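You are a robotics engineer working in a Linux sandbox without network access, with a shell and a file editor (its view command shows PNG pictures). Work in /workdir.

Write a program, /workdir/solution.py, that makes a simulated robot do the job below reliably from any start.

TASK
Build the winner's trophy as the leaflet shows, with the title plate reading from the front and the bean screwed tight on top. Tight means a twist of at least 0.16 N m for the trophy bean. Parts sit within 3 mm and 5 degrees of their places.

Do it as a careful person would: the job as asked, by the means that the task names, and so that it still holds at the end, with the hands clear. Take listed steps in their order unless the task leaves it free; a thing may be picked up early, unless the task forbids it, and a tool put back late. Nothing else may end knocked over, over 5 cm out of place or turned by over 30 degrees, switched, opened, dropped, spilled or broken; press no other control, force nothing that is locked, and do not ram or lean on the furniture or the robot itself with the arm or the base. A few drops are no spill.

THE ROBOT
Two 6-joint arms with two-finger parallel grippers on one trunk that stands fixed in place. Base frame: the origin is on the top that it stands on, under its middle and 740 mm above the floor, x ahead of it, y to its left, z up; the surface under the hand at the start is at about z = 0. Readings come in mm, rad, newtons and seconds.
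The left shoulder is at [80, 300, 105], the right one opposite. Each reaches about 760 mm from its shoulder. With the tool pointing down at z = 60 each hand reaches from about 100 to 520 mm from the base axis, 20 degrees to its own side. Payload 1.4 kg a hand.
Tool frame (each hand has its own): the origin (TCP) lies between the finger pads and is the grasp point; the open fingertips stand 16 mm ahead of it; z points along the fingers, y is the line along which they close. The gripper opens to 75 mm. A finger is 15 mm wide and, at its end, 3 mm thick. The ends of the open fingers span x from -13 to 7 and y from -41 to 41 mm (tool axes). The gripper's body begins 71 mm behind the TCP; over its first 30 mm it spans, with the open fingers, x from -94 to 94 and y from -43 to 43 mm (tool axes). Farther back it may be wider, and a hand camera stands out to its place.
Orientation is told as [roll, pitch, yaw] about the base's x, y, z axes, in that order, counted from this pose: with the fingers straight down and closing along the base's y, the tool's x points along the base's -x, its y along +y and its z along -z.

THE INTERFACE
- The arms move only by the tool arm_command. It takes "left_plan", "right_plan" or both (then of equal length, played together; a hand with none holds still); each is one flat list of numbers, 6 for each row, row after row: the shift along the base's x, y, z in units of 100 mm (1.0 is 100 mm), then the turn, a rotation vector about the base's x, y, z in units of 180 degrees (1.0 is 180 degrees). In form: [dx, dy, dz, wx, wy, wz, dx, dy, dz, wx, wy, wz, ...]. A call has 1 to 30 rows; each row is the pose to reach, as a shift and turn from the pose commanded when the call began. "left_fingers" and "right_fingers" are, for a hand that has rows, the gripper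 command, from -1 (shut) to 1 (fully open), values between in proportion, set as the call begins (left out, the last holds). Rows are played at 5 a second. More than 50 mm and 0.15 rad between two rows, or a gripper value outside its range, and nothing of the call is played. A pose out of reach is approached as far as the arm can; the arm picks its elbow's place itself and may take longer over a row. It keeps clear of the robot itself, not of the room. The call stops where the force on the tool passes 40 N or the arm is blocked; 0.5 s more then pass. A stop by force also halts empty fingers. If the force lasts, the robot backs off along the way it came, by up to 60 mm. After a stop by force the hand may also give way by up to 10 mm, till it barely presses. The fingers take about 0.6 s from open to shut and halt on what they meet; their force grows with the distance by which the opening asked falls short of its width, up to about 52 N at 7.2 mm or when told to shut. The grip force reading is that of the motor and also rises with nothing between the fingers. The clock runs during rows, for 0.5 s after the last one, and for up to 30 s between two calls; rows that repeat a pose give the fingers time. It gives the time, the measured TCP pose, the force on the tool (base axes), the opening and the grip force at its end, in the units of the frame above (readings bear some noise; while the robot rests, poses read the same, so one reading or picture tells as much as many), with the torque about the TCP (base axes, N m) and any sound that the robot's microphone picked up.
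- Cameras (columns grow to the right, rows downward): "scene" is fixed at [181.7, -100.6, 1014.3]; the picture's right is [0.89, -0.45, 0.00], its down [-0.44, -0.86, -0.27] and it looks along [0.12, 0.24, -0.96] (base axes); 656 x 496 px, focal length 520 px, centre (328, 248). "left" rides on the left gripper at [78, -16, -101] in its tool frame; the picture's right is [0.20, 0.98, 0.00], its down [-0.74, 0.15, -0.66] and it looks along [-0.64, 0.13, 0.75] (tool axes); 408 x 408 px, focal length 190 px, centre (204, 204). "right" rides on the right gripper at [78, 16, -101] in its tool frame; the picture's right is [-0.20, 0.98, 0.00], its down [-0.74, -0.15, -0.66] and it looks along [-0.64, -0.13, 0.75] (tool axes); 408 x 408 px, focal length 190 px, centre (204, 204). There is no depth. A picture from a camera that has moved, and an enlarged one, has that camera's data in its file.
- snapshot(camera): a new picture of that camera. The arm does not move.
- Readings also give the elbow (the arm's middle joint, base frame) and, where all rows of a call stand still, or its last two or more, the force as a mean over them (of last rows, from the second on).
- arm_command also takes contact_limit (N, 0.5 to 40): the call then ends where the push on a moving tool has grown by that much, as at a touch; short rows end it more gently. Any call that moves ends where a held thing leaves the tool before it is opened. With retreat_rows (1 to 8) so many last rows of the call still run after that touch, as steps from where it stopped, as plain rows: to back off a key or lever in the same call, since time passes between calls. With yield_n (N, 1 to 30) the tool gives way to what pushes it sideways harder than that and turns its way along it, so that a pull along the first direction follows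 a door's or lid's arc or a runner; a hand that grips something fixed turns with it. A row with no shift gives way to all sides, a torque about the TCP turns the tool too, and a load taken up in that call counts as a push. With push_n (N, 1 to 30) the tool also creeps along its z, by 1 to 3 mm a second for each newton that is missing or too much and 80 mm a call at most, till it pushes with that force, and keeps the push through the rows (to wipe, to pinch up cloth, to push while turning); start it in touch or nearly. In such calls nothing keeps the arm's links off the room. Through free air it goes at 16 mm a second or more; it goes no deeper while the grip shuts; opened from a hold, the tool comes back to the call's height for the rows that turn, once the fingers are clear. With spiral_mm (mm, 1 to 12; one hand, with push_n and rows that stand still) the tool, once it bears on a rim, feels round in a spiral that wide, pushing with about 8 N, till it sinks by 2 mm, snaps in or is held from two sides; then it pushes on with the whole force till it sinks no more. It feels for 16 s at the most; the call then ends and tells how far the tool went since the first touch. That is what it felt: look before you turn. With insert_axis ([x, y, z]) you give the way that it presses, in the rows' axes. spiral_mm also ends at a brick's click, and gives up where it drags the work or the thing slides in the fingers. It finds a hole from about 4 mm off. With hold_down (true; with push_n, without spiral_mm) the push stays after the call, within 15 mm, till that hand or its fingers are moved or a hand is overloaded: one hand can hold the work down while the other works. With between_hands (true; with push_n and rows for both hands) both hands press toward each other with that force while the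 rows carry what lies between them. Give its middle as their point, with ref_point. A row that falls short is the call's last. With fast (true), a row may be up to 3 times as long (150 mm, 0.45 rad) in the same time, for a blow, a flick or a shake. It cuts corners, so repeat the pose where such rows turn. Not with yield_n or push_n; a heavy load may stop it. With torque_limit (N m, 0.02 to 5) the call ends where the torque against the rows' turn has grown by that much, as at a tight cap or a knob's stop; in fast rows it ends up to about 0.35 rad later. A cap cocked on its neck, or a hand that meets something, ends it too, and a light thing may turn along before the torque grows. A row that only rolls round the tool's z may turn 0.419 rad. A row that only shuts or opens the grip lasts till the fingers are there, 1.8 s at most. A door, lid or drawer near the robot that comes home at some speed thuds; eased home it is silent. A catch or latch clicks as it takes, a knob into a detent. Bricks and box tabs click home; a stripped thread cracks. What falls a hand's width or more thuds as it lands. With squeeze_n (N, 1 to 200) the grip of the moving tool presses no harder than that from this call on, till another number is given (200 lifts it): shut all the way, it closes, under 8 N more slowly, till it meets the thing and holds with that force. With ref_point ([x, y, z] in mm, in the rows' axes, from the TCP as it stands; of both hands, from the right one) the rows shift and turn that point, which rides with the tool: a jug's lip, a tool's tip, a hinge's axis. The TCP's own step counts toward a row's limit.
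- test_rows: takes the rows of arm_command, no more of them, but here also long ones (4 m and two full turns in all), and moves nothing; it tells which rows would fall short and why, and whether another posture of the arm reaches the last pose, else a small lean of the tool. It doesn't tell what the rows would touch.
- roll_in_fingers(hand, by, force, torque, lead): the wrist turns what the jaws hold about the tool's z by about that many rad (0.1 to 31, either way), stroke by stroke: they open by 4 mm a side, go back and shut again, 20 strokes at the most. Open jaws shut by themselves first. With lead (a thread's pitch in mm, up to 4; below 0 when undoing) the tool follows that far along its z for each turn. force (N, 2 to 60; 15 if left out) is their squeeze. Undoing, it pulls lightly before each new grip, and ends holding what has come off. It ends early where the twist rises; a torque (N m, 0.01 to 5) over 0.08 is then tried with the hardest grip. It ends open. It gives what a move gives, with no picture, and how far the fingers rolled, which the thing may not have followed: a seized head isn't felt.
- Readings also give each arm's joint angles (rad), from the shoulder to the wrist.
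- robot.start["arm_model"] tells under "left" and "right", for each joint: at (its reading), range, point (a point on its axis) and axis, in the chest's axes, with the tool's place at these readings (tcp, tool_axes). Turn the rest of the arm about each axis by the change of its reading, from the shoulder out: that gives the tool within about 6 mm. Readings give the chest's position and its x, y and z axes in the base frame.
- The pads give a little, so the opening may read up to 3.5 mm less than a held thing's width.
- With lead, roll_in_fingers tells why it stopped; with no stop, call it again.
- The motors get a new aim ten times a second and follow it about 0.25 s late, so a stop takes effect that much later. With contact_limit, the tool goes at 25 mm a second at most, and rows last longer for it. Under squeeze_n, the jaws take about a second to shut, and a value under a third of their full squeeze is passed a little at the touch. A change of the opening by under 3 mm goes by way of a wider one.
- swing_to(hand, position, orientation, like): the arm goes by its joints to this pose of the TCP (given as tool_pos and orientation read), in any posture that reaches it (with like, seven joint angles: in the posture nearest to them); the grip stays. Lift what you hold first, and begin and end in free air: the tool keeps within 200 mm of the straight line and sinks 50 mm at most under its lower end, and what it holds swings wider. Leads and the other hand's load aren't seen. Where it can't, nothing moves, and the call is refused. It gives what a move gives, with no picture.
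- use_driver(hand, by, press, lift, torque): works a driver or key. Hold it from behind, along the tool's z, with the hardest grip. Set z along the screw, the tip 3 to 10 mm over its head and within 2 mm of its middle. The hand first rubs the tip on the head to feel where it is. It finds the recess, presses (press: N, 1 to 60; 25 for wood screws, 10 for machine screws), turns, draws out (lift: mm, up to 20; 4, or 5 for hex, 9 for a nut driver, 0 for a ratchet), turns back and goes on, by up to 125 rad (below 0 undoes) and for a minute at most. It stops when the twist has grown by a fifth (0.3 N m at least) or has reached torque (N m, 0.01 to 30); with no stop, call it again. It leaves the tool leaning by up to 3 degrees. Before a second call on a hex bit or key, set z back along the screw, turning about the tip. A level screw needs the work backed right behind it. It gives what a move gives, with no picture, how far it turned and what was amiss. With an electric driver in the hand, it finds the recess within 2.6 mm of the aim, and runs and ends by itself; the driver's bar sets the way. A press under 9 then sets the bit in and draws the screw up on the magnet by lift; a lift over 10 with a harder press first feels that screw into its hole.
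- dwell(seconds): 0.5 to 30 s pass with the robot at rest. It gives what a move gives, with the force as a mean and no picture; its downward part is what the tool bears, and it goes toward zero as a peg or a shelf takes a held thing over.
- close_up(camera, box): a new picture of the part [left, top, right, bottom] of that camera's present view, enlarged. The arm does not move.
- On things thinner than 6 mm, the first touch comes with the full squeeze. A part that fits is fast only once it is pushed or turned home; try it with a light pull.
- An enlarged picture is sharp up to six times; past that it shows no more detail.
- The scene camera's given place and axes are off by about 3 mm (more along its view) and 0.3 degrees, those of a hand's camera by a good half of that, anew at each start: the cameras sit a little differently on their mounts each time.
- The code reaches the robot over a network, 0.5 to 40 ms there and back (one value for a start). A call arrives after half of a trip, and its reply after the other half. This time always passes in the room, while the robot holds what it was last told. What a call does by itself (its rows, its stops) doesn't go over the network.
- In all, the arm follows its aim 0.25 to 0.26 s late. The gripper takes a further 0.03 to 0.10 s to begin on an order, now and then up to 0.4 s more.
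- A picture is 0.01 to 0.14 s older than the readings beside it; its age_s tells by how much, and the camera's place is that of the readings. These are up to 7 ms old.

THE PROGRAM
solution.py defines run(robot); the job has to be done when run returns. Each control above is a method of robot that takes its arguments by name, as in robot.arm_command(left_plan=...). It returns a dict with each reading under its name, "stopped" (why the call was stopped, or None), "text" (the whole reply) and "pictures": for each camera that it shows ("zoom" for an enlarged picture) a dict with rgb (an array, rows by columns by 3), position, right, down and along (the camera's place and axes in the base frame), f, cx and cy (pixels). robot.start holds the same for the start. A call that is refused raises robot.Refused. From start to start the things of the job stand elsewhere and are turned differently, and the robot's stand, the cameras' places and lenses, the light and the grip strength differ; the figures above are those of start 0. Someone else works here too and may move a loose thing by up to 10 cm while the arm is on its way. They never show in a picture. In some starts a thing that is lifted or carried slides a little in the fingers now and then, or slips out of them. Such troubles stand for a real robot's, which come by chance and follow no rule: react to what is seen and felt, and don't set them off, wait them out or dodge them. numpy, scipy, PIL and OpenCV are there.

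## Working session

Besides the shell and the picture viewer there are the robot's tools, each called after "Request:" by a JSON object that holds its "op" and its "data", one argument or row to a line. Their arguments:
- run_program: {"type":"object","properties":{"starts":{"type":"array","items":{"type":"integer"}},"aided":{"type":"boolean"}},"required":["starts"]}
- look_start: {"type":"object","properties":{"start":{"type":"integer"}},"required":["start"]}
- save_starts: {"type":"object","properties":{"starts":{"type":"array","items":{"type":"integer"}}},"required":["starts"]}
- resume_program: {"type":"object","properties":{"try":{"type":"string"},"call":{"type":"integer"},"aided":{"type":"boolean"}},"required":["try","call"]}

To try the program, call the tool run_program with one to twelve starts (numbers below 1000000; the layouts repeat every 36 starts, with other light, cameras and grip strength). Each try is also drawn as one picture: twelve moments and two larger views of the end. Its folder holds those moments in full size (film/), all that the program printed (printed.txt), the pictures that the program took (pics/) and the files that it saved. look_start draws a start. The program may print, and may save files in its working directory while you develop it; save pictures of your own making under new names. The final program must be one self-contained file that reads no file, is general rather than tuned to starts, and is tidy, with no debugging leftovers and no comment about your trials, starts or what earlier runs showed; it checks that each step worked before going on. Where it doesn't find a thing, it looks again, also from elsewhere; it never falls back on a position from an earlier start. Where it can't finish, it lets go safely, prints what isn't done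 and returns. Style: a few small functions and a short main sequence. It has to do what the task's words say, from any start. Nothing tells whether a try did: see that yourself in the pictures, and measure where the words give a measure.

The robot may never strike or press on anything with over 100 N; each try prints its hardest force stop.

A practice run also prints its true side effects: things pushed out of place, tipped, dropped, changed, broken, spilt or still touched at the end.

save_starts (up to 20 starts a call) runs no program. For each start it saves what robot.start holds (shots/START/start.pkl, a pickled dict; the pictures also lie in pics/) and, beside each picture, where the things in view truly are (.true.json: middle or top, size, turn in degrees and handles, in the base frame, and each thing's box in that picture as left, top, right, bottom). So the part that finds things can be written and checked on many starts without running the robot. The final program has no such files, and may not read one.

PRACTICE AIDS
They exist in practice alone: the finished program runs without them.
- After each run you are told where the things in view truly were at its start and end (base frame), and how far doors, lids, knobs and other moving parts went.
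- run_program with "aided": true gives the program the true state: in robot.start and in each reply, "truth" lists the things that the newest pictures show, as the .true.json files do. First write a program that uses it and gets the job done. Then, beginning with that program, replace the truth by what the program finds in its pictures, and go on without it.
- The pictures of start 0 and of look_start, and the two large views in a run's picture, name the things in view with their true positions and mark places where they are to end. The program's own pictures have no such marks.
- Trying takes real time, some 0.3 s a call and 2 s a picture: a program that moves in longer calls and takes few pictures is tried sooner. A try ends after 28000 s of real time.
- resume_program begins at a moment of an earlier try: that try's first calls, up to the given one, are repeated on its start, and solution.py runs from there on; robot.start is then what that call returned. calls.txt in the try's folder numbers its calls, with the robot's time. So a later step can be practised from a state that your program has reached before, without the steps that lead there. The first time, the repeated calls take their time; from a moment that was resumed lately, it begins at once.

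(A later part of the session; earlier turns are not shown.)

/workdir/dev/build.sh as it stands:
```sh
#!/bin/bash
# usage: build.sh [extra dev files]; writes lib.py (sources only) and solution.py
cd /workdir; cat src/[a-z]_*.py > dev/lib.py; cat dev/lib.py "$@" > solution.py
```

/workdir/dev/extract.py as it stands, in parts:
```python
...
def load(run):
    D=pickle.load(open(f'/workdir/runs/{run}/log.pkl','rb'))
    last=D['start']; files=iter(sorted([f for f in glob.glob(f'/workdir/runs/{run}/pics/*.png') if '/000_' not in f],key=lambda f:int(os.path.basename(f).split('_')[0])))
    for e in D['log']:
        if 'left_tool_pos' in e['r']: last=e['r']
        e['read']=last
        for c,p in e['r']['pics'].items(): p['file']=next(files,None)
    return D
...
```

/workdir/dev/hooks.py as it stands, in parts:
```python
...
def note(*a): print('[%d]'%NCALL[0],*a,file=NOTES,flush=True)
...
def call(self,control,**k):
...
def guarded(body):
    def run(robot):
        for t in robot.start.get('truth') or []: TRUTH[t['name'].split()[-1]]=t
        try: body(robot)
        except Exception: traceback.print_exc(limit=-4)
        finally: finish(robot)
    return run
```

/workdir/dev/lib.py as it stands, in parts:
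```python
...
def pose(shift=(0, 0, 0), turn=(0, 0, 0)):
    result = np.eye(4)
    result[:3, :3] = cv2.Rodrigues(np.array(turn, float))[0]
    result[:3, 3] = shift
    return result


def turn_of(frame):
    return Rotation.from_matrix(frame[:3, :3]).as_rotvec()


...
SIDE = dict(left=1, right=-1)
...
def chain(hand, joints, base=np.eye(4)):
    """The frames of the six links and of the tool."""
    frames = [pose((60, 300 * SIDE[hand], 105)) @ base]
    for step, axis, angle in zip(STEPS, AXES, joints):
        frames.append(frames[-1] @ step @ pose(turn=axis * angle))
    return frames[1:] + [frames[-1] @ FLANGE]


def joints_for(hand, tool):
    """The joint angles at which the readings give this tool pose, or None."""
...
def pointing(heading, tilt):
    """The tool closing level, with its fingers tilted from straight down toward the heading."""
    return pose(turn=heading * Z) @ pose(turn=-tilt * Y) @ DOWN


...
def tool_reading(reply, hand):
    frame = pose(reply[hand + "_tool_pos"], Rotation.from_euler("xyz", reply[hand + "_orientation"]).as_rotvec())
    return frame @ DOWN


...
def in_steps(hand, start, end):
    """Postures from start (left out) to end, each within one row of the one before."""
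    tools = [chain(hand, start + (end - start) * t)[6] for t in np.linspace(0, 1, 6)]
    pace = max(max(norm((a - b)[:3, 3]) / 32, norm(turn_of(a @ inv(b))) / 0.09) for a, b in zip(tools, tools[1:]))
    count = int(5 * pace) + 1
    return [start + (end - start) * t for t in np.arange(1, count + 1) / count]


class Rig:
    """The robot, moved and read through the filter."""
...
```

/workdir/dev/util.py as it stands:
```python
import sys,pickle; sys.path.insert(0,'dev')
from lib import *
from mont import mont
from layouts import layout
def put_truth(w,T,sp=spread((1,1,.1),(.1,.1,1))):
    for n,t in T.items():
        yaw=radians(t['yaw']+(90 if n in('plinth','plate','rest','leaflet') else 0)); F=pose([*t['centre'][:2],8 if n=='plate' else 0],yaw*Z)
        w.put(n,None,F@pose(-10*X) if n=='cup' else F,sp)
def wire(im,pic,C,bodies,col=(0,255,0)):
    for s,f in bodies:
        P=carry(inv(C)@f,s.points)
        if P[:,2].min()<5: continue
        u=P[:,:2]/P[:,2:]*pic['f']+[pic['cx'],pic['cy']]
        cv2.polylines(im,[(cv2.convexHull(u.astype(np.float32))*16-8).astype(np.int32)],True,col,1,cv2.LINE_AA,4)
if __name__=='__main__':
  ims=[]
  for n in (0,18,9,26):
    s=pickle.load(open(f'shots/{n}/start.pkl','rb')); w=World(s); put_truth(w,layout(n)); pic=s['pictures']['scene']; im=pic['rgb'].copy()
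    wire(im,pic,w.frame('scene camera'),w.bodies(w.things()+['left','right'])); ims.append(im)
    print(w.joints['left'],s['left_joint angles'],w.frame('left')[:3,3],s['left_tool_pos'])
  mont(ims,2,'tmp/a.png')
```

View /workdir/tmp/a.png

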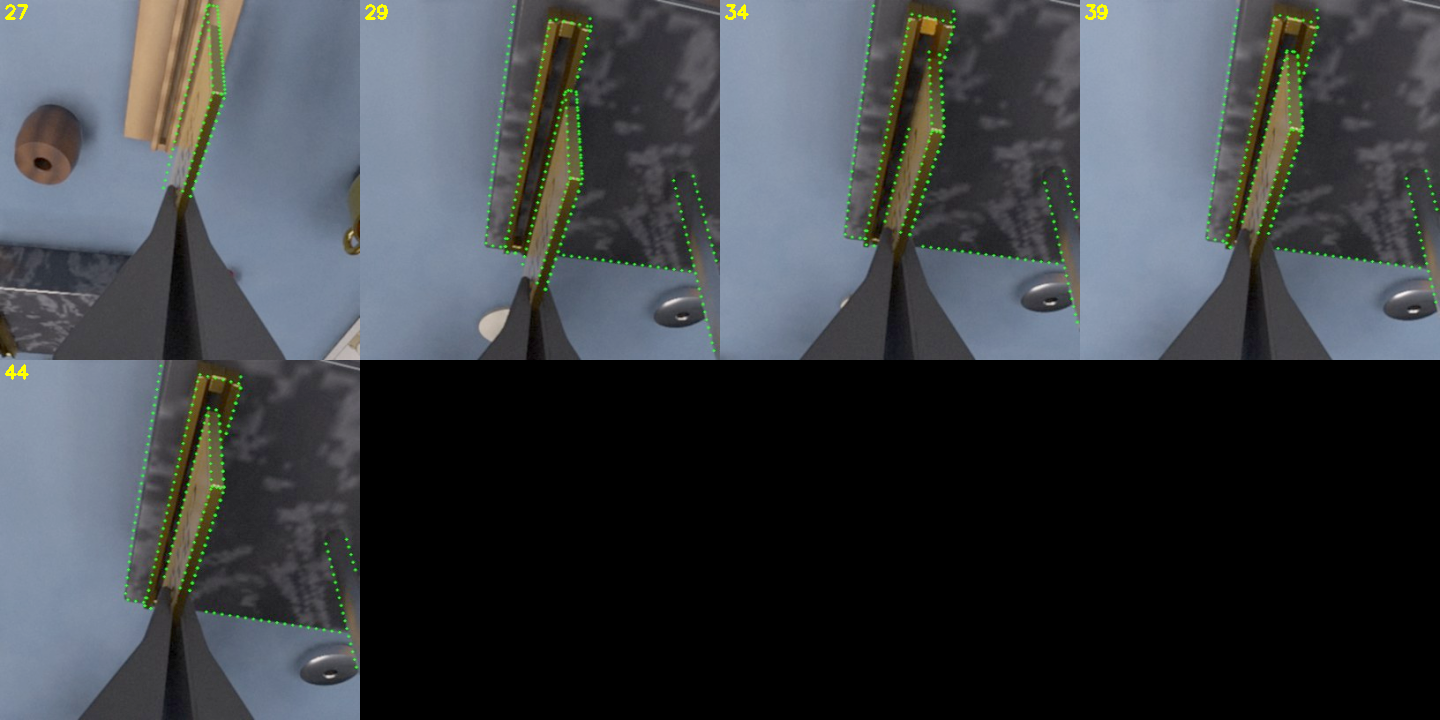

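```bash
cd /workdir; cat > dev/mv.py <<'E'
import sys; sys.path.insert(0,'dev')
from extract import *
np.set_printoptions(precision=1,suppress=True,linewidth=200,sign=' ',floatmode='fixed')
D=load(sys.argv[1]); lo,hi=int(sys.argv[2]),int(sys.argv[3])
cmd={h:tool_reading(D['start'],h) for h in SIDE}; last={h:joints_for(h,cmd[h]) for h in SIDE}; lc=dict(last)
for e in D['log']:
    if e['control']!='arm_command': continue
    for h in SIDE:
        if h+'_plan' in e['args']:
            r=np.reshape(e['args'][h+'_plan'],(-1,6)); T=pose(turn=r[-1,3:]*pi)@cmd[h]; T[:3,3]=cmd[h][:3,3]+100*r[-1,:3]; cmd[h]=T
            R=tool_reading(e['r'],h); q=joints_for(h,R); c=joints_for(h,T)
            if lo<=e['n']<=hi: print(e['n'],h[0],'%2d'%len(r),'t%.1f'%e['r']['time'],'dcmd',(c-lc[h])*1e3,'dq',(q-last[h])*1e3,'c-q',(c-q)*1e3,'xyz',(T-R)[:3,3],'F',np.array(e['r'][h+'_contact_force']),'STOP' if e['r']['stopped'] else '')
            last[h]=q; lc[h]=c
E
python dev/mv.py 016_start4 17 77
```

```text
17 l 19 t23.1 dcmd [ 665.6  928.1 -261.6  373.6 -156.7 1539.1] dq [ 668.5  911.5 -241.5  354.8 -138.3 1543.8] c-q [  4.0  13.5 -14.0  11.6 -12.2   8.8] xyz [ 1.0 -1.0 -0.7] F [-0.7  0.3 -0.4] 
19 l  4 t27.1 dcmd [ -31.8   16.9  224.7 -236.5  -16.2  -32.6] dq [ -23.0   15.3  210.1 -223.6  -14.6  -20.1] c-q [ -4.7  15.1   0.5  -1.2 -13.9  -3.7] xyz [-1.3 -3.7 -4.7] F [ 0.1  0.6  1.5] 
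21 l  2 t28.7 dcmd [ 16.4  40.9 -13.2 -16.0  -6.2  17.9] dq [ 10.9  48.7  -4.3 -16.1 -14.0  11.1] c-q [ 0.8  7.4 -8.3 -1.1 -6.1  3.0] xyz [ 2.5 -1.1 -0.4] F [-6.6 -0.8 -0.9] 
22 l  2 t29.6 dcmd [-12.3 -24.1  14.8  -0.5  24.6 -19.9] dq [ -6.0  -0.7   2.4  -4.0  11.2 -14.8] c-q [ -5.6 -16.0   4.1   2.3   7.3  -2.1] xyz [-0.9 -0.4  3.9] F [ 2.8  1.2 -0.4] 
23 l  2 t30.6 dcmd [-3.5 -9.8  1.6 20.3 -4.3 21.3] dq [ -3.8 -13.4   3.6   8.0  -2.2  13.9] c-q [ -5.4 -12.4   2.1  14.5   5.2   5.3] xyz [-3.2 -0.3  3.4] F [ 3.9  0.6 -0.8] 
25 l  7 t32.9 dcmd [ 0.0  0.0 -0.0  0.0  1.6  0.0] dq [-2.8  0.3 -0.7  0.9  2.2  3.2] c-q [ -2.6 -12.8   2.8  13.6   4.6   2.1] xyz [-3.3  0.5  3.3] F [ 3.7  0.4  0.4] 
26 l  4 t34.2 dcmd [   5.2  -39.4 -249.9  273.0   -0.7    0.7] dq [   1.9  -35.4 -234.3  274.3    0.2    3.6] c-q [  0.7 -16.7 -12.9  12.4   3.8  -0.8] xyz [ 0.0  0.9  8.1] F [-1.5  0.8 -3.2] 
28 l 12 t38.3 dcmd [-787.4 -151.1  195.1 -326.8   30.2 -889.0] dq [-781.4 -175.7  177.4 -305.4   20.3 -883.5] c-q [-5.3  7.9  4.9 -9.0 13.7 -6.3] xyz [ 0.9 -0.4 -3.3] F [ 0.3  1.3  1.3] 
31 l  2 t39.8 dcmd [ -1.8  37.6  42.5 -49.9  -3.9  16.9] dq [ -3.6  35.7  43.7 -50.3   1.3   2.6] c-q [-3.5  9.8  3.7 -8.6  8.5  8.0] xyz [ 1.3 -0.6 -3.6] F [ 0.2  0.7  0.4] 
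32 l  2 t40.7 dcmd [ 14.4   2.6 -16.8   8.3 -15.9   2.4] dq [ 5.7  6.1 -0.6  0.4 -2.5  3.6] c-q [  5.2   6.3 -12.6  -0.8  -4.9   6.8] xyz [ 3.1 -2.3  1.6] F [-2.4  1.9 -1.1] 
33 l  2 t41.6 dcmd [  3.0 -19.1  -3.6   9.6  -2.2  -8.3] dq [ 3.2 -2.3 -0.6  1.4 -1.3 -0.0] c-q [  5.0 -10.5 -15.6   7.4  -5.7  -1.4] xyz [ 1.9 -1.6  7.0] F [-0.4 -2.1 -1.7] 
36 l  2 t42.9 dcmd [-17.2  22.9 -25.9  39.9  25.4 -17.2] dq [ -5.3  -0.2 -28.0  36.2  13.0 -10.5] c-q [ -6.9  12.7 -13.5  11.2   6.7  -8.1] xyz [-0.6 -1.3 -0.1] F [-1.9  3.9 -1.8] 
37 l  2 t43.9 dcmd [ -4.5   9.6  17.4   2.8 -18.9  -0.7] dq [-6.6 10.9  0.5  4.4 -4.7 -8.0] c-q [-4.9 11.5  3.4  9.6 -7.5 -0.9] xyz [-4.2  1.0 -4.2] F [ 2.9 -1.2  1.3] 
38 l  2 t44.8 dcmd [ 15.5  -9.2   2.9 -11.9  -0.1  21.8] dq [ 7.0  0.6  0.9 -0.6 -1.4 15.7] c-q [ 3.7  1.6  5.3 -1.7 -6.2  5.3] xyz [-0.4  0.9 -1.9] F [ 0.0 -0.9  0.8] 
41 l  2 t46.0 dcmd [-18.8  23.0 -36.4  31.7  34.0 -30.0] dq [ -9.9  16.8 -16.5  22.4  20.5 -23.0] c-q [ -5.2   7.9 -14.5   7.6   7.2  -1.8] xyz [ 0.8 -1.8  1.5] F [-2.0  2.5 -1.3] 
42 l  2 t47.0 dcmd [-1.6 -5.7 -4.0 -4.9 -7.5 19.7] dq [-0.6 -1.9 -4.1 -2.4 -2.8 17.9] c-q [ -6.3   4.0 -14.4   5.1   2.6  -0.0] xyz [ 0.4 -3.0  2.6] F [-1.5  1.6 -2.4] 
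43 l  2 t47.9 dcmd [ -1.0  -2.1  -0.2   6.2  -6.6 -24.6] dq [ -0.9   0.9  -0.7   0.6  -0.5 -19.3] c-q [ -6.3   1.1 -13.9  10.7  -3.6  -5.2] xyz [-1.6 -2.4  3.2] F [ 0.2  2.5 -1.2] 
46 l  2 t49.2 dcmd [-1.9 15.1 -7.1  8.9 20.2 18.1] dq [-3.9  1.6 -1.9  3.4  8.7 10.4] c-q [ -4.3  14.6 -19.2  16.2   7.9   2.5] xyz [ 0.8 -0.9  0.8] F [-1.4  2.0 -1.6] 
47 l  2 t50.1 dcmd [ 15.5   6.6  -5.4   5.7  -4.5 -18.6] dq [  5.7  14.1 -11.9  13.1   0.5 -13.1] c-q [  5.5   7.1 -12.7   8.8   2.9  -3.0] xyz [ 2.3  0.4  1.2] F [-3.6  3.7 -3.0] 
48 l  2 t51.0 dcmd [  3.0 -23.1  23.0 -24.3 -12.5  21.1] dq [  6.6  -2.7   6.7 -12.4  -4.2  14.3] c-q [  1.8 -13.2   3.7  -3.1  -5.5   3.8] xyz [-0.2 -0.1  2.8] F [ 1.4 -2.4 -0.7] 
51 l  6 t53.1 dcmd [-19.6  17.8  50.5 -51.7   7.6 -21.7] dq [-11.0  -0.8  40.6 -42.2   3.4 -11.1] c-q [ -6.8   5.4  13.6 -12.5  -1.2  -6.9] xyz [-2.6 -0.7 -4.9] F [ 2.8 -1.7  5.1] 
53 l  3 t54.6 dcmd [ 0.0  1.8 -0.0 -0.0 -1.3  0.0] dq [-0.5  1.5  9.3 -4.2 -1.8 -1.7] c-q [-6.3  5.6  4.3 -8.3 -0.7 -5.2] xyz [-1.4 -1.8 -2.6] F [ 0.5  0.0  0.3] 
54 l  4 t55.9 dcmd [  19.3  -23.1 -238.3  253.7   -9.6   20.2] dq [  10.5   -9.1 -216.4  232.8   -4.5   11.2] c-q [  2.5  -8.4 -17.6  12.5  -5.9   3.8] xyz [ 0.3 -0.5  6.7] F [-1.1  0.2 -2.9] 
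55 l 18 t60.7 dcmd [ 115.8 -816.0  282.6 -315.7  159.0 -645.8] dq [ 120.3 -824.0  257.6 -293.9  137.4 -638.0] c-q [-1.9 -0.4  7.4 -9.2 15.7 -4.0] xyz [ 2.3  0.5 -1.1] F [ 1.5  1.2  2.6] 
56 r 13 t64.7 dcmd [-508.6  891.7 -263.9 -201.1   72.7  -19.0] dq [-506.2  877.0 -247.5 -201.8   56.1  -25.0] c-q [ -2.6   9.1  -8.7 -13.9  11.0  -0.4] xyz [ 4.2  3.0  0.5] F [-3.7 -1.1 -1.5] 
58 r  4 t68.6 dcmd [  23.2   66.0  181.0 -217.1  -34.9   36.0] dq [  16.1   60.5  167.8 -221.4   -9.7   27.6] c-q [  4.5  14.6   4.5  -9.6 -14.2   7.9] xyz [-0.4 -0.1 -7.1] F [ 0.0 -0.6  2.9] 
60 r  2 t70.1 dcmd [ -3.3  26.0  15.4 -30.6 -10.1 -14.9] dq [ -0.5  26.5  11.6 -20.8 -11.3  -4.9] c-q [  1.7  14.0   8.4 -19.4 -13.0  -2.1] xyz [ 1.0 -1.1 -7.0] F [-1.5 -0.5  3.6] 
61 r  2 t71.1 dcmd [ -4.3  -7.5   4.4 -10.2  12.0   5.6] dq [-0.6 -1.4  2.1 -2.7 -0.8  1.2] c-q [ -2.0   7.9  10.7 -26.9  -0.2   2.4] xyz [ 2.0  0.2 -4.3] F [ 0.1  0.0  2.8] 
62 r  2 t72.0 dcmd [-5.0 -7.1  2.4 -7.6  9.8  5.2] dq [-4.0 -1.0 -0.5  0.7  4.3  2.4] c-q [ -3.0   1.8  13.5 -35.3   5.3   5.1] xyz [ 2.9  1.3 -1.6] F [-0.6  0.9  0.1] 
64 r  7 t74.1 dcmd [ 0.9  0.3  0.5 -0.7  0.0 -0.7] dq [ -1.0  -0.8  11.2 -31.4   0.4  -0.3] c-q [-1.1  2.9  2.8 -4.6  5.0  4.7] xyz [-0.4  0.4 -1.8] F [ 2.0  1.6  1.1] 
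65 r  4 t75.5 dcmd [  -3.7  -80.7 -194.4  273.2    0.6   -7.3] dq [  -0.8  -56.8 -180.1  269.9   -1.3   -0.7] c-q [ -3.9 -21.1 -11.5  -1.3   6.8  -1.9] xyz [  3.5   1.1  13.8] F [ 1.4  1.2 -2.4] 
67 r 18 t80.0 dcmd [ 329.6  127.4 -884.4  962.5  521.0 -831.3] dq [ 323.2   93.8 -873.3  951.0  515.0 -826.7] c-q [  2.4  12.6 -22.6  10.3  12.8  -6.4] xyz [-1.4  2.9  1.1] F [-6.5 -6.8 -9.2] 
70 r  2 t81.9 dcmd [  15.9  -75.4  188.8 -127.4  -37.3   21.7] dq [  15.8  -42.1  173.6 -108.0  -20.9   12.9] c-q [  2.6 -20.7  -7.4  -9.2  -3.6   2.4] xyz [-0.4  0.4 11.3] F [ 8.9  6.4  5.6] 
71 r  2 t82.8 dcmd [ -1.4 -14.8 -24.8   0.0  -1.4 -17.9] dq [  1.1 -19.7 -13.3  -0.5  -5.3  -7.3] c-q [  0.1 -15.8 -19.0  -8.7   0.3  -8.2] xyz [  1.3   1.3  13.1] F [-1.1 -0.4 -1.8] 
72 r  2 t83.8 dcmd [-10.5  17.2  25.4  -0.1  19.7  13.4] dq [-6.7 -3.9  9.5 -3.8  9.4 -0.9] c-q [-3.7  5.3 -3.1 -5.0 10.6  6.1] xyz [ 1.0  1.6 -0.4] F [-0.2  1.3  0.0] 
75 r  8 t85.5 dcmd [  13.7  -63.3  182.9 -127.4  -24.7   11.7] dq [ 2.1  1.3 18.7 -7.0 -1.7  4.8] c-q [   7.8  -59.3  161.0 -125.4  -12.3   13.1] xyz [ -0.8   1.7 -16.1] F [ 2.4  3.2  2.3] STOP
```

```bash
cd /workdir; cat > dev/e7.py <<'E'
def body(robot):
    rig=Rig(robot); w=rig.world; h='right'
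    cmd={k:tool_reading(robot.start,k) for k in SIDE}
    def go(h,qs,**k):
        rows=[]
        for q in qs:
            aim=chain(h,q)[6]; rows.append(np.r_[(aim-cmd[h])[:3,3]/100,turn_of(aim@inv(cmd[h]))/pi])
        r=rig.call('arm_command',**{h+'_plan':np.ravel(rows).tolist()},**k); cmd[h]=aim
        return joints_for(h,tool_reading(r,h))
    q=joints_for(h,cmd[h]); up=joints_for(h,pose((370,-295,270))@pointing(0,.7)); go(h,in_steps(h,q,up))
    q0=joints_for(h,pose((300,-100,260))@pointing(.9,.6)); go(h,in_steps(h,up,q0)); c=q0.copy()
    def ramp(d,n,tag):
        nonlocal c
        q=go(h,[c+d*t for t in np.arange(1,n+1)/n]); c=c+d; note(tag,n,'c',(c-q0)*1e3,'q',(q-q0)*1e3,'c-q',(c-q)*1e3)
    S=np.array([1,1,1,-1,1,1.])
    for s in (1,-1):
        ramp(s*S*.05,8,'all')
        for k in range(6): ramp(s*S*.002,1,'step')
        ramp(0*S,10,'wait')
    for k in range(14): ramp(S*.003,1,'rev')
    for j in (1,2,3,4):
        for k in range(14): ramp(-S*np.eye(6)[j]*.003,1,'j%d'%j)
    ramp(q0-c,4,'home')
    for n in (2,5,10,20):
        for s in (1,-1,1,-1): ramp(s*S*.05,n,'speed')
run=guarded(body)
E
dev/build.sh dev/hooks.py dev/e7.py
```

```text
(no output)
```

Request:
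{"op": "run_program", "data": {
  "starts": [4,9],
  "aided": true
}}

```text
start 4: the program ran to its end; ended at 113 s after 105 calls; force stops 0; side effects: none; picture: runs/017_start4/film.png
truly, at the start (base frame, mm): title plate middle [368.0, 276.0, 26.0], turned -95.0 degrees; trophy foot middle [474.0, -68.0, 9.0], turned 172.0 degrees; trophy column middle [300.0, 223.0, 17.0], turned -68.0 degrees; trophy collar middle [379.0, -88.0, 6.0], turned 57.0 degrees; trophy stem middle [421.0, 87.0, 10.0], turned 166.0 degrees; trophy saucer middle [354.0, -346.0, 10.0], turned -143.0 degrees; trophy cup middle [502.0, 201.0, 19.0], turned -106.0 degrees; trophy lid middle [260.0, -143.0, 9.0], turned -75.0 degrees; trophy bean middle [409.0, -247.0, 29.0], turned -104.0 degrees; plate rest middle [368.0, 276.0, 9.0], turned -95.0 degrees; trophy plinth middle [290.0, 50.0, 105.0], turned -90.0 degrees; leaflet middle [663.0, -30.0, 133.0], turned -88.0 degrees
truly, at the end (base frame, mm): title plate middle [368.0, 276.0, 26.0], turned -95.0 degrees; trophy foot middle [474.0, -68.0, 9.0], turned 172.0 degrees; trophy column middle [300.0, 223.0, 17.0], turned -68.0 degrees; trophy collar middle [379.0, -88.0, 6.0], turned 57.0 degrees; trophy stem middle [421.0, 87.0, 10.0], turned 166.0 degrees; trophy cup middle [502.0, 201.0, 19.0], turned -106.0 degrees; trophy lid middle [260.0, -143.0, 9.0], turned -75.0 degrees; plate rest middle [368.0, 276.0, 9.0], turned -95.0 degrees; trophy plinth middle [290.0, 50.0, 105.0], turned -90.0 degrees; leaflet middle [663.0, -30.0, 133.0], turned -88.0 degrees

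start 9: the program ran to its end; ended at 115 s after 105 calls; force stops 0; side effects: none; picture: runs/017_start9/film.png
truly, at the start (base frame, mm): title plate middle [261.0, 313.0, 26.0], turned -94.0 degrees; trophy foot middle [60.0, -145.0, 9.0], turned 178.0 degrees; trophy column middle [369.0, 70.0, 17.0], turned -135.0 degrees; trophy collar middle [348.0, -223.0, 6.0], turned -21.0 degrees; trophy stem middle [403.0, 273.0, 10.0], turned 163.0 degrees; trophy saucer middle [22.0, 117.0, 10.0], turned -148.0 degrees; trophy cup middle [387.0, 368.0, 19.0], turned -124.0 degrees; trophy lid middle [309.0, -377.0, 9.0], turned 89.0 degrees; trophy bean middle [429.0, -203.0, 29.0], turned -174.0 degrees; plate rest middle [261.0, 313.0, 9.0], turned -94.0 degrees; trophy plinth middle [240.0, 100.0, 105.0], turned -90.0 degrees; leaflet middle [594.0, 94.0, 133.0], turned -79.0 degrees
truly, at the end (base frame, mm): title plate middle [261.0, 313.0, 26.0], turned -94.0 degrees; trophy foot middle [60.0, -145.0, 9.0], turned 178.0 degrees; trophy column middle [369.0, 70.0, 17.0], turned -135.0 degrees; trophy stem middle [403.0, 273.0, 10.0], turned 163.0 degrees; trophy saucer middle [22.0, 117.0, 10.0], turned -148.0 degrees; trophy cup middle [387.0, 368.0, 19.0], turned -124.0 degrees; trophy bean middle [429.0, -203.0, 29.0], turned -174.0 degrees; plate rest middle [261.0, 313.0, 9.0], turned -94.0 degrees; trophy plinth middle [240.0, 100.0, 105.0], turned -90.0 degrees; leaflet middle [594.0, 94.0, 133.0], turned -79.0 degrees
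```

```bash
cd /workdir; python - <<'E'
import re,numpy as np
np.set_printoptions(precision=1,suppress=True,linewidth=200,sign=' ',floatmode='fixed')
R=[[ (l.split()[1],l.split()[2],np.array(re.findall(r'\[([^\]]*)\]',l)[-1].split(),float)) for l in open(f'runs/017_start{n}/notes.txt')] for n in (4,9)]
js={}
for a,b in zip(*R):
    if a[0][0]=='j': j=int(a[0][1]); js.setdefault(j,[]).append((a[2][j],b[2][j]))
    else: print('%5s %2s'%a[:2],' '.join('%6.1f'%x for x in a[2]),' |',' '.join('%6.1f'%x for x in b[2]))
for j in js: print(j,np.array(js[j]).T)
E
```

```text
  all  8    2.0    7.6    6.5  -10.1   13.3    3.0  |    6.3    7.8    6.1   -7.4    5.5    6.5
 step  1    4.4   10.2    5.7   -9.6    4.9    5.5  |    4.5    8.9    7.2   -7.6    6.4    7.0
 step  1    5.9   11.1    3.0   -7.6    6.5    5.5  |    6.9    7.8    5.1   -7.8    0.1    8.3
 step  1    4.8    6.0    3.8   -8.7    7.2    7.3  |    5.5    9.1    7.3   -9.1    2.7    9.2
 step  1    4.6    8.2    5.2  -10.3    9.3    9.2  |    3.8   12.8    0.8   -2.9    6.0    8.7
 step  1    3.0   10.1    5.5  -10.3   10.7    9.0  |    5.2    8.9    3.8   -6.1    4.9    6.5
 step  1    4.8   13.4   -2.0   -5.8    6.6    6.7  |    6.2    9.2    6.7   -9.3    6.2    7.0
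 wait 10    4.5   11.8   -0.6   -7.5    7.0    6.7  |    7.1    8.7    6.7   -9.3    3.8    7.8
  all  8   -3.9  -14.2   -7.9    9.2  -10.8   -3.6  |   -2.6  -10.8   -6.6    7.7  -10.4   -5.5
 step  1    0.2  -13.8   -3.6    5.8  -10.3   -0.2  |   -0.1  -13.9   -4.0    4.6  -14.7   -3.5
 step  1   -0.5  -13.1   -5.8    7.7  -11.4   -3.0  |    5.1  -15.5   -1.9    1.4  -18.5    0.6
 step  1    1.2  -14.2   -6.0    4.5  -14.8   -3.3  |    2.7   -9.2   -5.9    5.1  -11.6    3.0
 step  1   -1.4  -13.1   -5.9    5.4  -11.1   -0.5  |    0.9  -11.7   -7.0    6.6  -13.7    1.2
 step  1   -2.8  -13.3   -7.8    7.2   -9.8   -0.6  |   -1.7  -13.7   -7.5    6.6   -8.2    0.4
 step  1   -1.4  -16.4   -4.3    3.8  -12.2   -2.9  |   -2.1  -15.2   -9.4    8.1  -10.0   -1.9
 wait 10   -0.6  -15.3   -5.3    5.3  -13.6   -1.7  |   -1.1  -16.6   -6.4    6.4  -10.5   -1.1
  rev  1   -0.6  -11.9   -2.8    3.0   -7.6   -0.4  |   -1.0  -11.3   -5.1    5.2   -5.5    0.8
  rev  1   -1.1   -8.5    0.7   -0.2   -1.8    1.2  |    1.6   -9.5   -1.0    1.6   -5.3    5.3
  rev  1    1.7   -7.5    5.6   -4.2   -3.7    5.8  |    4.5   -6.7    2.3   -1.7   -4.1    6.5
  rev  1    0.2   -3.6    8.6   -7.2    3.2    5.8  |    5.3   -3.0    5.1   -5.4   -1.9    7.8
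  rev  1    4.8    0.7    7.0   -8.4   -1.0    9.5  |    8.5   -0.1    5.6   -4.4   -2.2    9.1
  rev  1    3.5    3.6    3.0   -5.4    0.8    5.8  |    5.8    2.1    8.8   -8.0    3.3    5.9
  rev  1    1.8    3.3    6.5   -9.1    6.2    3.6  |    5.9    5.5    3.0   -4.9    0.2    6.8
  rev  1    5.2    5.4   10.4   -9.4    6.5    5.0  |    6.3    9.4   -4.2   -0.5    3.7    5.2
  rev  1    5.1    0.9    6.7   -8.9    6.7    5.9  |    5.9   13.2   -2.7   -0.9    5.1    6.9
  rev  1    2.4    2.5   11.3  -11.8   11.1    6.5  |    8.1    5.4    4.1   -6.9   -0.8   10.5
  rev  1    4.5    6.0   10.7  -12.4    8.4    3.1  |    4.5   10.1    4.3   -3.8    5.5    8.2
  rev  1    0.6    7.5    5.7   -9.2    9.6    4.0  |    4.4    9.0    7.6   -8.4    4.8    5.1
  rev  1    2.8    7.2    8.9  -12.4    4.6    5.1  |    7.9    5.3    8.2   -7.7    0.4    7.6
  rev  1    4.4    9.9    4.7   -7.8    8.3    6.9  |    6.1    6.8   10.3   -8.6    1.9    9.9
 home  4   -1.6   -6.1    1.5    2.5   -4.9    0.6  |    0.8   -5.4    2.4    0.1   -9.0    1.1
speed  2    8.0    1.7   20.6  -23.1    6.7   10.4  |   11.7    8.4    7.6  -14.4    3.4   11.7
speed  2   -1.3  -11.2   -4.5    3.2  -10.1    2.4  |    2.3  -10.6   -9.4    6.7  -14.1   -0.4
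speed  2    5.6    4.3   15.0  -18.1    7.0   12.4  |   10.5   10.3    9.5  -15.9    4.6   12.1
speed  2   -2.9   -7.3  -11.9    9.8  -11.0   -3.6  |    3.3  -10.7   -5.3    4.2  -16.1    1.9
speed  5    8.3   11.8    7.3  -12.2    8.4    8.1  |    7.2    2.2   11.5  -14.3    7.1    9.7
speed  5    1.5  -14.1   -1.8    2.2  -15.7    0.7  |    1.2  -11.9   -8.5    9.3  -17.8    2.6
speed  5    5.5    4.9   16.2  -20.5    6.9    6.4  |    8.2   10.7    7.3  -10.2    4.5   14.0
speed  5    5.5  -13.6   -4.3    4.8  -22.2    3.9  |   -1.7  -19.2    4.0   -1.1  -14.2   -3.3
speed 10    7.8    7.5   10.6  -14.2    3.1    8.1  |    8.7    3.2   15.8  -16.5    5.1   16.6
speed 10    2.9   -9.6   -9.3    7.2  -16.3    0.7  |    4.2   -9.1   -4.9    3.3  -16.2    0.1
speed 10    5.1    8.7    6.2  -12.6    7.1   11.9  |    7.5    1.1   17.9  -20.1    6.4   14.3
speed 10    1.5  -10.4   -8.3    5.6  -12.8    0.6  |    0.9  -10.9   -8.6    5.8  -16.2   -1.4
speed 20    5.2    7.7   11.0  -15.9    9.1   10.2  |    8.2    7.1   12.7  -17.9    4.2   10.3
speed 20    2.6  -15.3   -1.6    3.0  -17.1   -1.7  |    5.2  -12.0   -4.7    3.8  -11.7    2.0
speed 20    4.3    7.8   13.2  -16.2    9.2   10.9  |    8.1   13.2    5.0  -10.2    5.5   13.8
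speed 20    4.9  -13.1   -5.7    6.3  -19.7    0.0  |    0.5   -8.8   -8.0    6.1  -10.9    2.8
1 [[  7.2   2.1  -1.0  -2.7  -6.2  -8.8 -10.0 -13.0  -8.1 -13.0 -14.0 -10.7 -13.9  -9.0]
 [  4.5   0.5  -2.5  -4.7  -7.9 -10.4  -9.4 -12.4 -15.3 -18.1 -12.5 -13.6 -16.8 -12.3]]
2 [[ 3.4 -1.3 -3.0 -0.2 -3.2  4.8  2.4 -4.4 -6.9  0.4 -0.6 -4.4  2.6  2.3]
 [ 4.4  0.3 -1.5 -0.5 -4.1 -6.8 -1.4 -5.8 -2.9 -4.6 -0.3  1.3 -0.3 -2.4]]
3 [[-1.4  1.6  1.6  5.0  1.1  4.6  6.1  4.8  7.3  7.1 10.7 11.5  8.9 10.9]
 [-1.4  1.5  6.7 -1.7  1.4  4.3  4.8  1.0  3.9  7.2  2.9  8.0  4.7  5.3]]
4 [[  0.2  -1.4  -7.4  -9.6 -13.1  -8.3 -11.3  -3.7  -8.1 -13.6 -17.2 -10.8 -14.9 -19.0]
 [ -5.4  -9.8 -10.3 -13.2 -10.6 -14.1 -20.1 -13.4 -16.5 -18.9 -12.3 -16.2 -18.8 -14.9]]
```

```bash
cd /workdir; python - <<'E'
import sys; sys.path.insert(0,'dev')
from extract import *
np.set_printoptions(precision=1,suppress=True,linewidth=200,sign=' ',floatmode='fixed')
D=load('017_start4'); h='right'; q0=joints_for(h,pose((300,-100,260))@pointing(.9,.6)); f=lambda a:' '.join('%6.1f'%x for x in a)
print(D['log'][5]['r'])
for e in D['log'][2:34]:
    r=e['r']; a=np.delete(r[h+'_joint angles'],2); q=joints_for(h,tool_reading(r,h)); print(e['n'],f((a-q0)*1e3),'|',f((q-a)*1e3),'|',f((chain(h,a)[6]-tool_reading(r,h))[:3,3]),'|',f(r[h+'_elbow']), '|', f(r['left_tool_pos']))
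E
```

```text
{'stopped': None, 'time': 9.2, 'left_tool_pos': [394.7, 293.9, 120.8], 'left_orientation': [-0.014, 0.021, 0.0], 'left_contact_force': [0.7, 0.0, 0.0], 'left_moment': [-0.01, 0.0, 0.0], 'left_opening': 75.1, 'left_grip_force': 0.1, 'left_joint angles': [0.01, 0.438, 0.0, 1.311, 1.414, 1.557, 0.009], 'left_elbow': [192.1, 299.1, 344.1], 'right_tool_pos': [290.9, -73.5, 233.6], 'right_orientation': [0.094, -0.553, 0.885], 'right_contact_force': [0.0, -1.5, 0.5], 'right_moment': [-0.06, -0.03, -0.03], 'right_opening': 75.1, 'right_grip_force': 0.1, 'right_joint angles': [0.7, -0.058, 0.0, 1.492, 1.178, 1.381, -0.161], 'right_elbow': [64.1, -297.0, 369.1], "right joints allow a turn about the tool's z of": [2.269, -1.92], 'chest position': [0.1, 0.1, 105.2], 'chest axes': [[1.0, 0.0, 0.0], [0.0, 1.0, 0.0], [0.0, 0.0, 1.0]], 'truth': [{'name': 'title plate', 'centre': [368.0, 276.0, 26.0], 'size': [90.0, 3.0, 36.0], 'yaw': -95.0, 'tilt': 0, 'foot_top_z': [8.0, 44.0]}, {'name': 'trophy foot', 'centre': [474.0, -68.0, 9.0], 'size': [56.0, 56.0, 18.0], 'yaw': 172.0, 'tilt': 0, 'foot_top_z': [0.0, 18.0]}, {'name': 'trophy column', 'centre': [300.0, 223.0, 17.0], 'size': [34.0, 32.0, 34.0], 'yaw': -68.0, 'tilt': 0, 'foot_top_z': [0.0, 34.0]}, {'name': 'trophy collar', 'centre': [379.0, -88.0, 6.0], 'size': [42.0, 42.0, 12.0], 'yaw': 57.0, 'tilt': 0, 'foot_top_z': [0.0, 12.0]}, {'name': 'trophy stem', 'centre': [421.0, 87.0, 10.0], 'size': [26.0, 25.0, 20.0], 'yaw': 166.0, 'tilt': 0, 'foot_top_z': [0.0, 20.0]}, {'name': 'trophy saucer', 'centre': [354.0, -346.0, 10.0], 'size': [84.0, 84.0, 20.0], 'yaw': -143.0, 'tilt': 0, 'foot_top_z': [0.0, 20.0]}, {'name': 'trophy cup', 'centre': [502.0, 201.0, 19.0], 'size': [78.0, 58.0, 38.0], 'yaw': -106.0, 'tilt': 0, 'foot_top_z':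 [0.0, 38.0]}, {'name': 'trophy lid', 'centre': [260.0, -143.0, 9.0], 'size': [58.0, 58.0, 17.0], 'yaw': -75.0, 'tilt': 0, 'foot_top_z': [0.0, 17.0]}, {'name': 'trophy bean', 'centre': [409.0, -247.0, 29.0], 'size': [31.0, 23.0, 58.0], 'yaw': -104.0, 'tilt': 0, 'foot_top_z': [0.0, 58.0]}, {'name': 'plate rest', 'centre': [368.0, 276.0, 9.0], 'size': [104.0, 44.0, 17.0], 'yaw': -95.0, 'tilt': 0, 'foot_top_z': [0.0, 17.0]}, {'name': 'trophy plinth', 'centre': [290.0, 50.0, 105.0], 'size': [116.0, 130.0, 211.0], 'yaw': -90.0, 'tilt': 0, 'foot_top_z': [0.0, 211.0]}, {'name': 'leaflet', 'centre': [663.0, -30.0, 133.0], 'size': [420.0, 193.0, 265.0], 'yaw': -88.0, 'tilt': 0, 'foot_top_z': [0.0, 265.0]}], 'pics': {}}
3   47.1   41.8   44.5  -41.6 1254.3   47.6 |    0.9    0.6   -1.1    1.8 -1217.5   -0.7 | -140.4   64.9  110.5 |   62.2 -298.0  368.0 |  394.7  293.9  120.8
4   47.1   41.8   45.5  -42.6 1243.3   47.6 |    0.5   -0.0    0.8    0.3 -1196.1   -1.1 | -138.4   64.0  109.1 |   62.2 -298.0  368.0 |  394.7  293.9  120.8
5   49.1   41.8   52.5  -46.6 1243.3   47.6 |   -0.9    1.1   -1.5    0.3 -1195.8    0.9 | -138.8   63.9  108.9 |   62.2 -298.0  368.0 |  394.7  293.9  120.8
6   51.1   49.8   52.5  -46.6 1240.3   47.6 |    0.1    0.3   -0.4   -0.6 -1191.5    1.0 | -137.6   63.9  108.9 |   64.1 -297.0  369.1 |  394.7  293.9  120.8
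7   53.1   49.8   52.5  -46.6 1240.3   49.6 |    0.3    0.1    0.3   -1.1 -1191.6   -0.8 | -137.7   63.6  109.1 |   64.1 -297.0  369.1 |  394.7  293.9  120.8
8   58.1   49.8   54.5  -49.6 1240.3   51.6 |   -1.1    0.2   -0.0   -0.0 -1190.9   -0.6 | -138.2   63.1  109.1 |   64.1 -297.0  369.1 |  394.7  293.9  120.8
9   58.1   49.8   61.5  -55.6 1234.3   54.6 |   -0.8   -1.2    2.5   -0.6 -1178.8    0.7 | -136.4   62.7  108.6 |   64.1 -297.0  369.1 |  394.7  293.9  120.8
10   58.1   49.8   61.5  -55.6 1234.3   54.6 |   -0.6    0.4    1.1    1.2 -1179.2    0.7 | -136.4   62.7  108.8 |   64.1 -297.0  369.1 |  394.7  293.9  120.8
11   16.1   27.8   19.5  -20.6 1266.3   14.6 |   -0.2   -1.6    0.4   -0.5 -1243.4    1.0 | -142.9   70.9  109.8 |   59.0 -301.0  367.9 |  394.7  293.9  120.8
12   11.1   23.8   12.5  -14.6 1269.3   11.6 |   -1.2    0.0    1.1   -1.2 -1249.0   -1.4 | -144.1   71.8  110.5 |   57.9 -301.0  368.0 |  394.7  293.9  120.8
13    9.1   21.8   12.5  -14.6 1271.3   11.6 |   -0.6   -0.6    1.3   -1.0 -1251.9   -0.6 | -144.1   71.9  110.5 |   57.8 -301.9  368.0 |  394.7  293.9  120.8
14    5.1   20.8   12.5  -11.6 1269.3    9.6 |   -0.3   -0.5   -0.5    1.1 -1248.4   -0.3 | -143.1   72.6  109.9 |   57.8 -301.9  368.0 |  394.7  293.9  120.8
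15    5.1   16.8   10.5  -11.6 1274.3    4.6 |    0.3    0.3   -0.6    2.2 -1259.2   -0.1 | -144.5   73.0  110.5 |   57.1 -302.2  368.0 |  394.7  293.9  120.8
16    5.1   14.8   10.5   -9.6 1278.3    2.6 |   -0.3    0.5   -0.7    0.5 -1266.5   -0.0 | -145.7   73.2  110.9 |   56.1 -303.2  368.1 |  394.7  293.9  120.8
17    0.1   14.8    5.5   -4.6 1276.3    2.6 |    1.3    1.7   -1.2    0.9 -1264.0    0.3 | -144.9   73.5  110.8 |   57.1 -302.8  368.0 |  394.7  293.9  120.8
18    0.1   14.8    3.5   -4.6 1276.3    2.6 |    0.6    0.5    1.8   -0.7 -1262.7   -0.9 | -145.0   73.5  111.1 |   56.0 -303.1  367.9 |  394.7  294.0  120.8
19    2.1   14.8    3.5   -4.6 1276.3    2.6 |    1.5    0.1    2.3   -1.4 -1265.7    0.8 | -145.2   73.3  111.1 |   56.0 -303.1  367.9 |  394.7  294.0  120.8
20    5.1   14.8    3.5   -4.6 1280.3    4.6 |    2.0   -0.2    1.8   -1.2 -1272.4    0.2 | -146.0   72.9  111.5 |   56.0 -303.1  367.9 |  394.7  294.0  120.8
21    7.1   14.8    3.5   -4.6 1276.3    4.6 |    0.3    1.7   -0.1   -0.2 -1263.6   -1.5 | -145.9   72.4  111.0 |   56.9 -303.1  368.2 |  394.7  294.0  120.8
22   12.1   14.8    5.5   -6.6 1280.3    6.6 |   -0.3    0.9   -2.1    1.8 -1271.4   -0.4 | -146.8   72.3  110.9 |   56.2 -303.0  368.0 |  394.7  294.0  120.8
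23   11.1   14.8    7.5   -6.6 1273.3    6.6 |   -0.8   -0.5    0.4    0.1 -1257.3   -1.1 | -145.2   72.1  110.3 |   56.2 -303.0  368.0 |  394.7  294.0  120.8
24   16.1   14.8   14.5  -11.6 1274.3   13.6 |   -1.6   -0.4    0.5   -1.0 -1257.0   -1.4 | -145.6   71.0  110.7 |   57.0 -303.0  368.0 |  394.7  294.0  120.8
25   18.1   18.8   14.5  -11.6 1273.3   16.6 |    1.2   -1.1   -0.0   -0.3 -1258.5    0.8 | -144.8   70.7  110.7 |   57.0 -302.0  368.0 |  394.7  294.0  120.8
26   19.1   18.8   14.5  -14.6 1271.3   18.6 |   -0.2   -0.1   -0.9    0.1 -1253.8    0.4 | -145.1   70.2  110.2 |   57.0 -302.0  368.0 |  394.7  294.0  120.8
27   21.1   27.8   19.5  -18.6 1267.3   20.6 |    0.9   -1.7    0.8    0.6 -1247.0    0.5 | -143.0   70.3  110.5 |   59.1 -301.2  368.1 |  394.7  294.0  120.8
28   28.1   27.8   19.5  -18.6 1269.3   21.6 |   -0.5   -0.3   -0.8    0.5 -1250.4    1.9 | -144.4   69.4  110.7 |   59.1 -301.2  368.1 |  394.7  294.0  120.8
29   28.1   27.8   21.5  -18.6 1264.3   28.6 |    0.4   -0.7    0.8   -2.0 -1239.7    1.3 | -143.1   68.4  110.5 |   59.1 -301.2  368.1 |  394.7  294.0  120.8
30   35.1   28.8   28.5  -25.6 1264.3   32.6 |    0.3   -0.3    1.8   -1.1 -1237.9   -0.6 | -143.2   67.3  111.2 |   59.2 -300.1  368.2 |  394.7  294.0  120.8
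31   35.1   32.8   30.5  -25.6 1254.3   32.6 |    1.2   -0.9   -0.5   -0.9 -1219.8    1.3 | -140.7   66.6  109.1 |   60.0 -300.0  368.1 |  394.7  294.0  120.8
32   37.1   32.8   35.5  -32.6 1254.3   33.6 |    0.5   -0.7    1.7   -1.5 -1220.5    1.5 | -141.1   66.5  109.8 |   60.0 -300.0  368.1 |  394.7  294.0  120.8
33   37.1   32.8   35.5  -32.6 1254.3   33.6 |    0.3   -1.0    2.0   -1.1 -1218.5    1.2 | -140.8   66.4  109.8 |   60.0 -300.0  368.1 |  394.7  294.0  120.8
34   39.1   32.8   35.5  -32.6 1254.3   35.6 |   -0.2    1.2   -1.2    2.0 -1218.5   -1.4 | -141.2   66.2  109.7 |   60.0 -300.0  368.1 |  394.7  294.0  120.8
```

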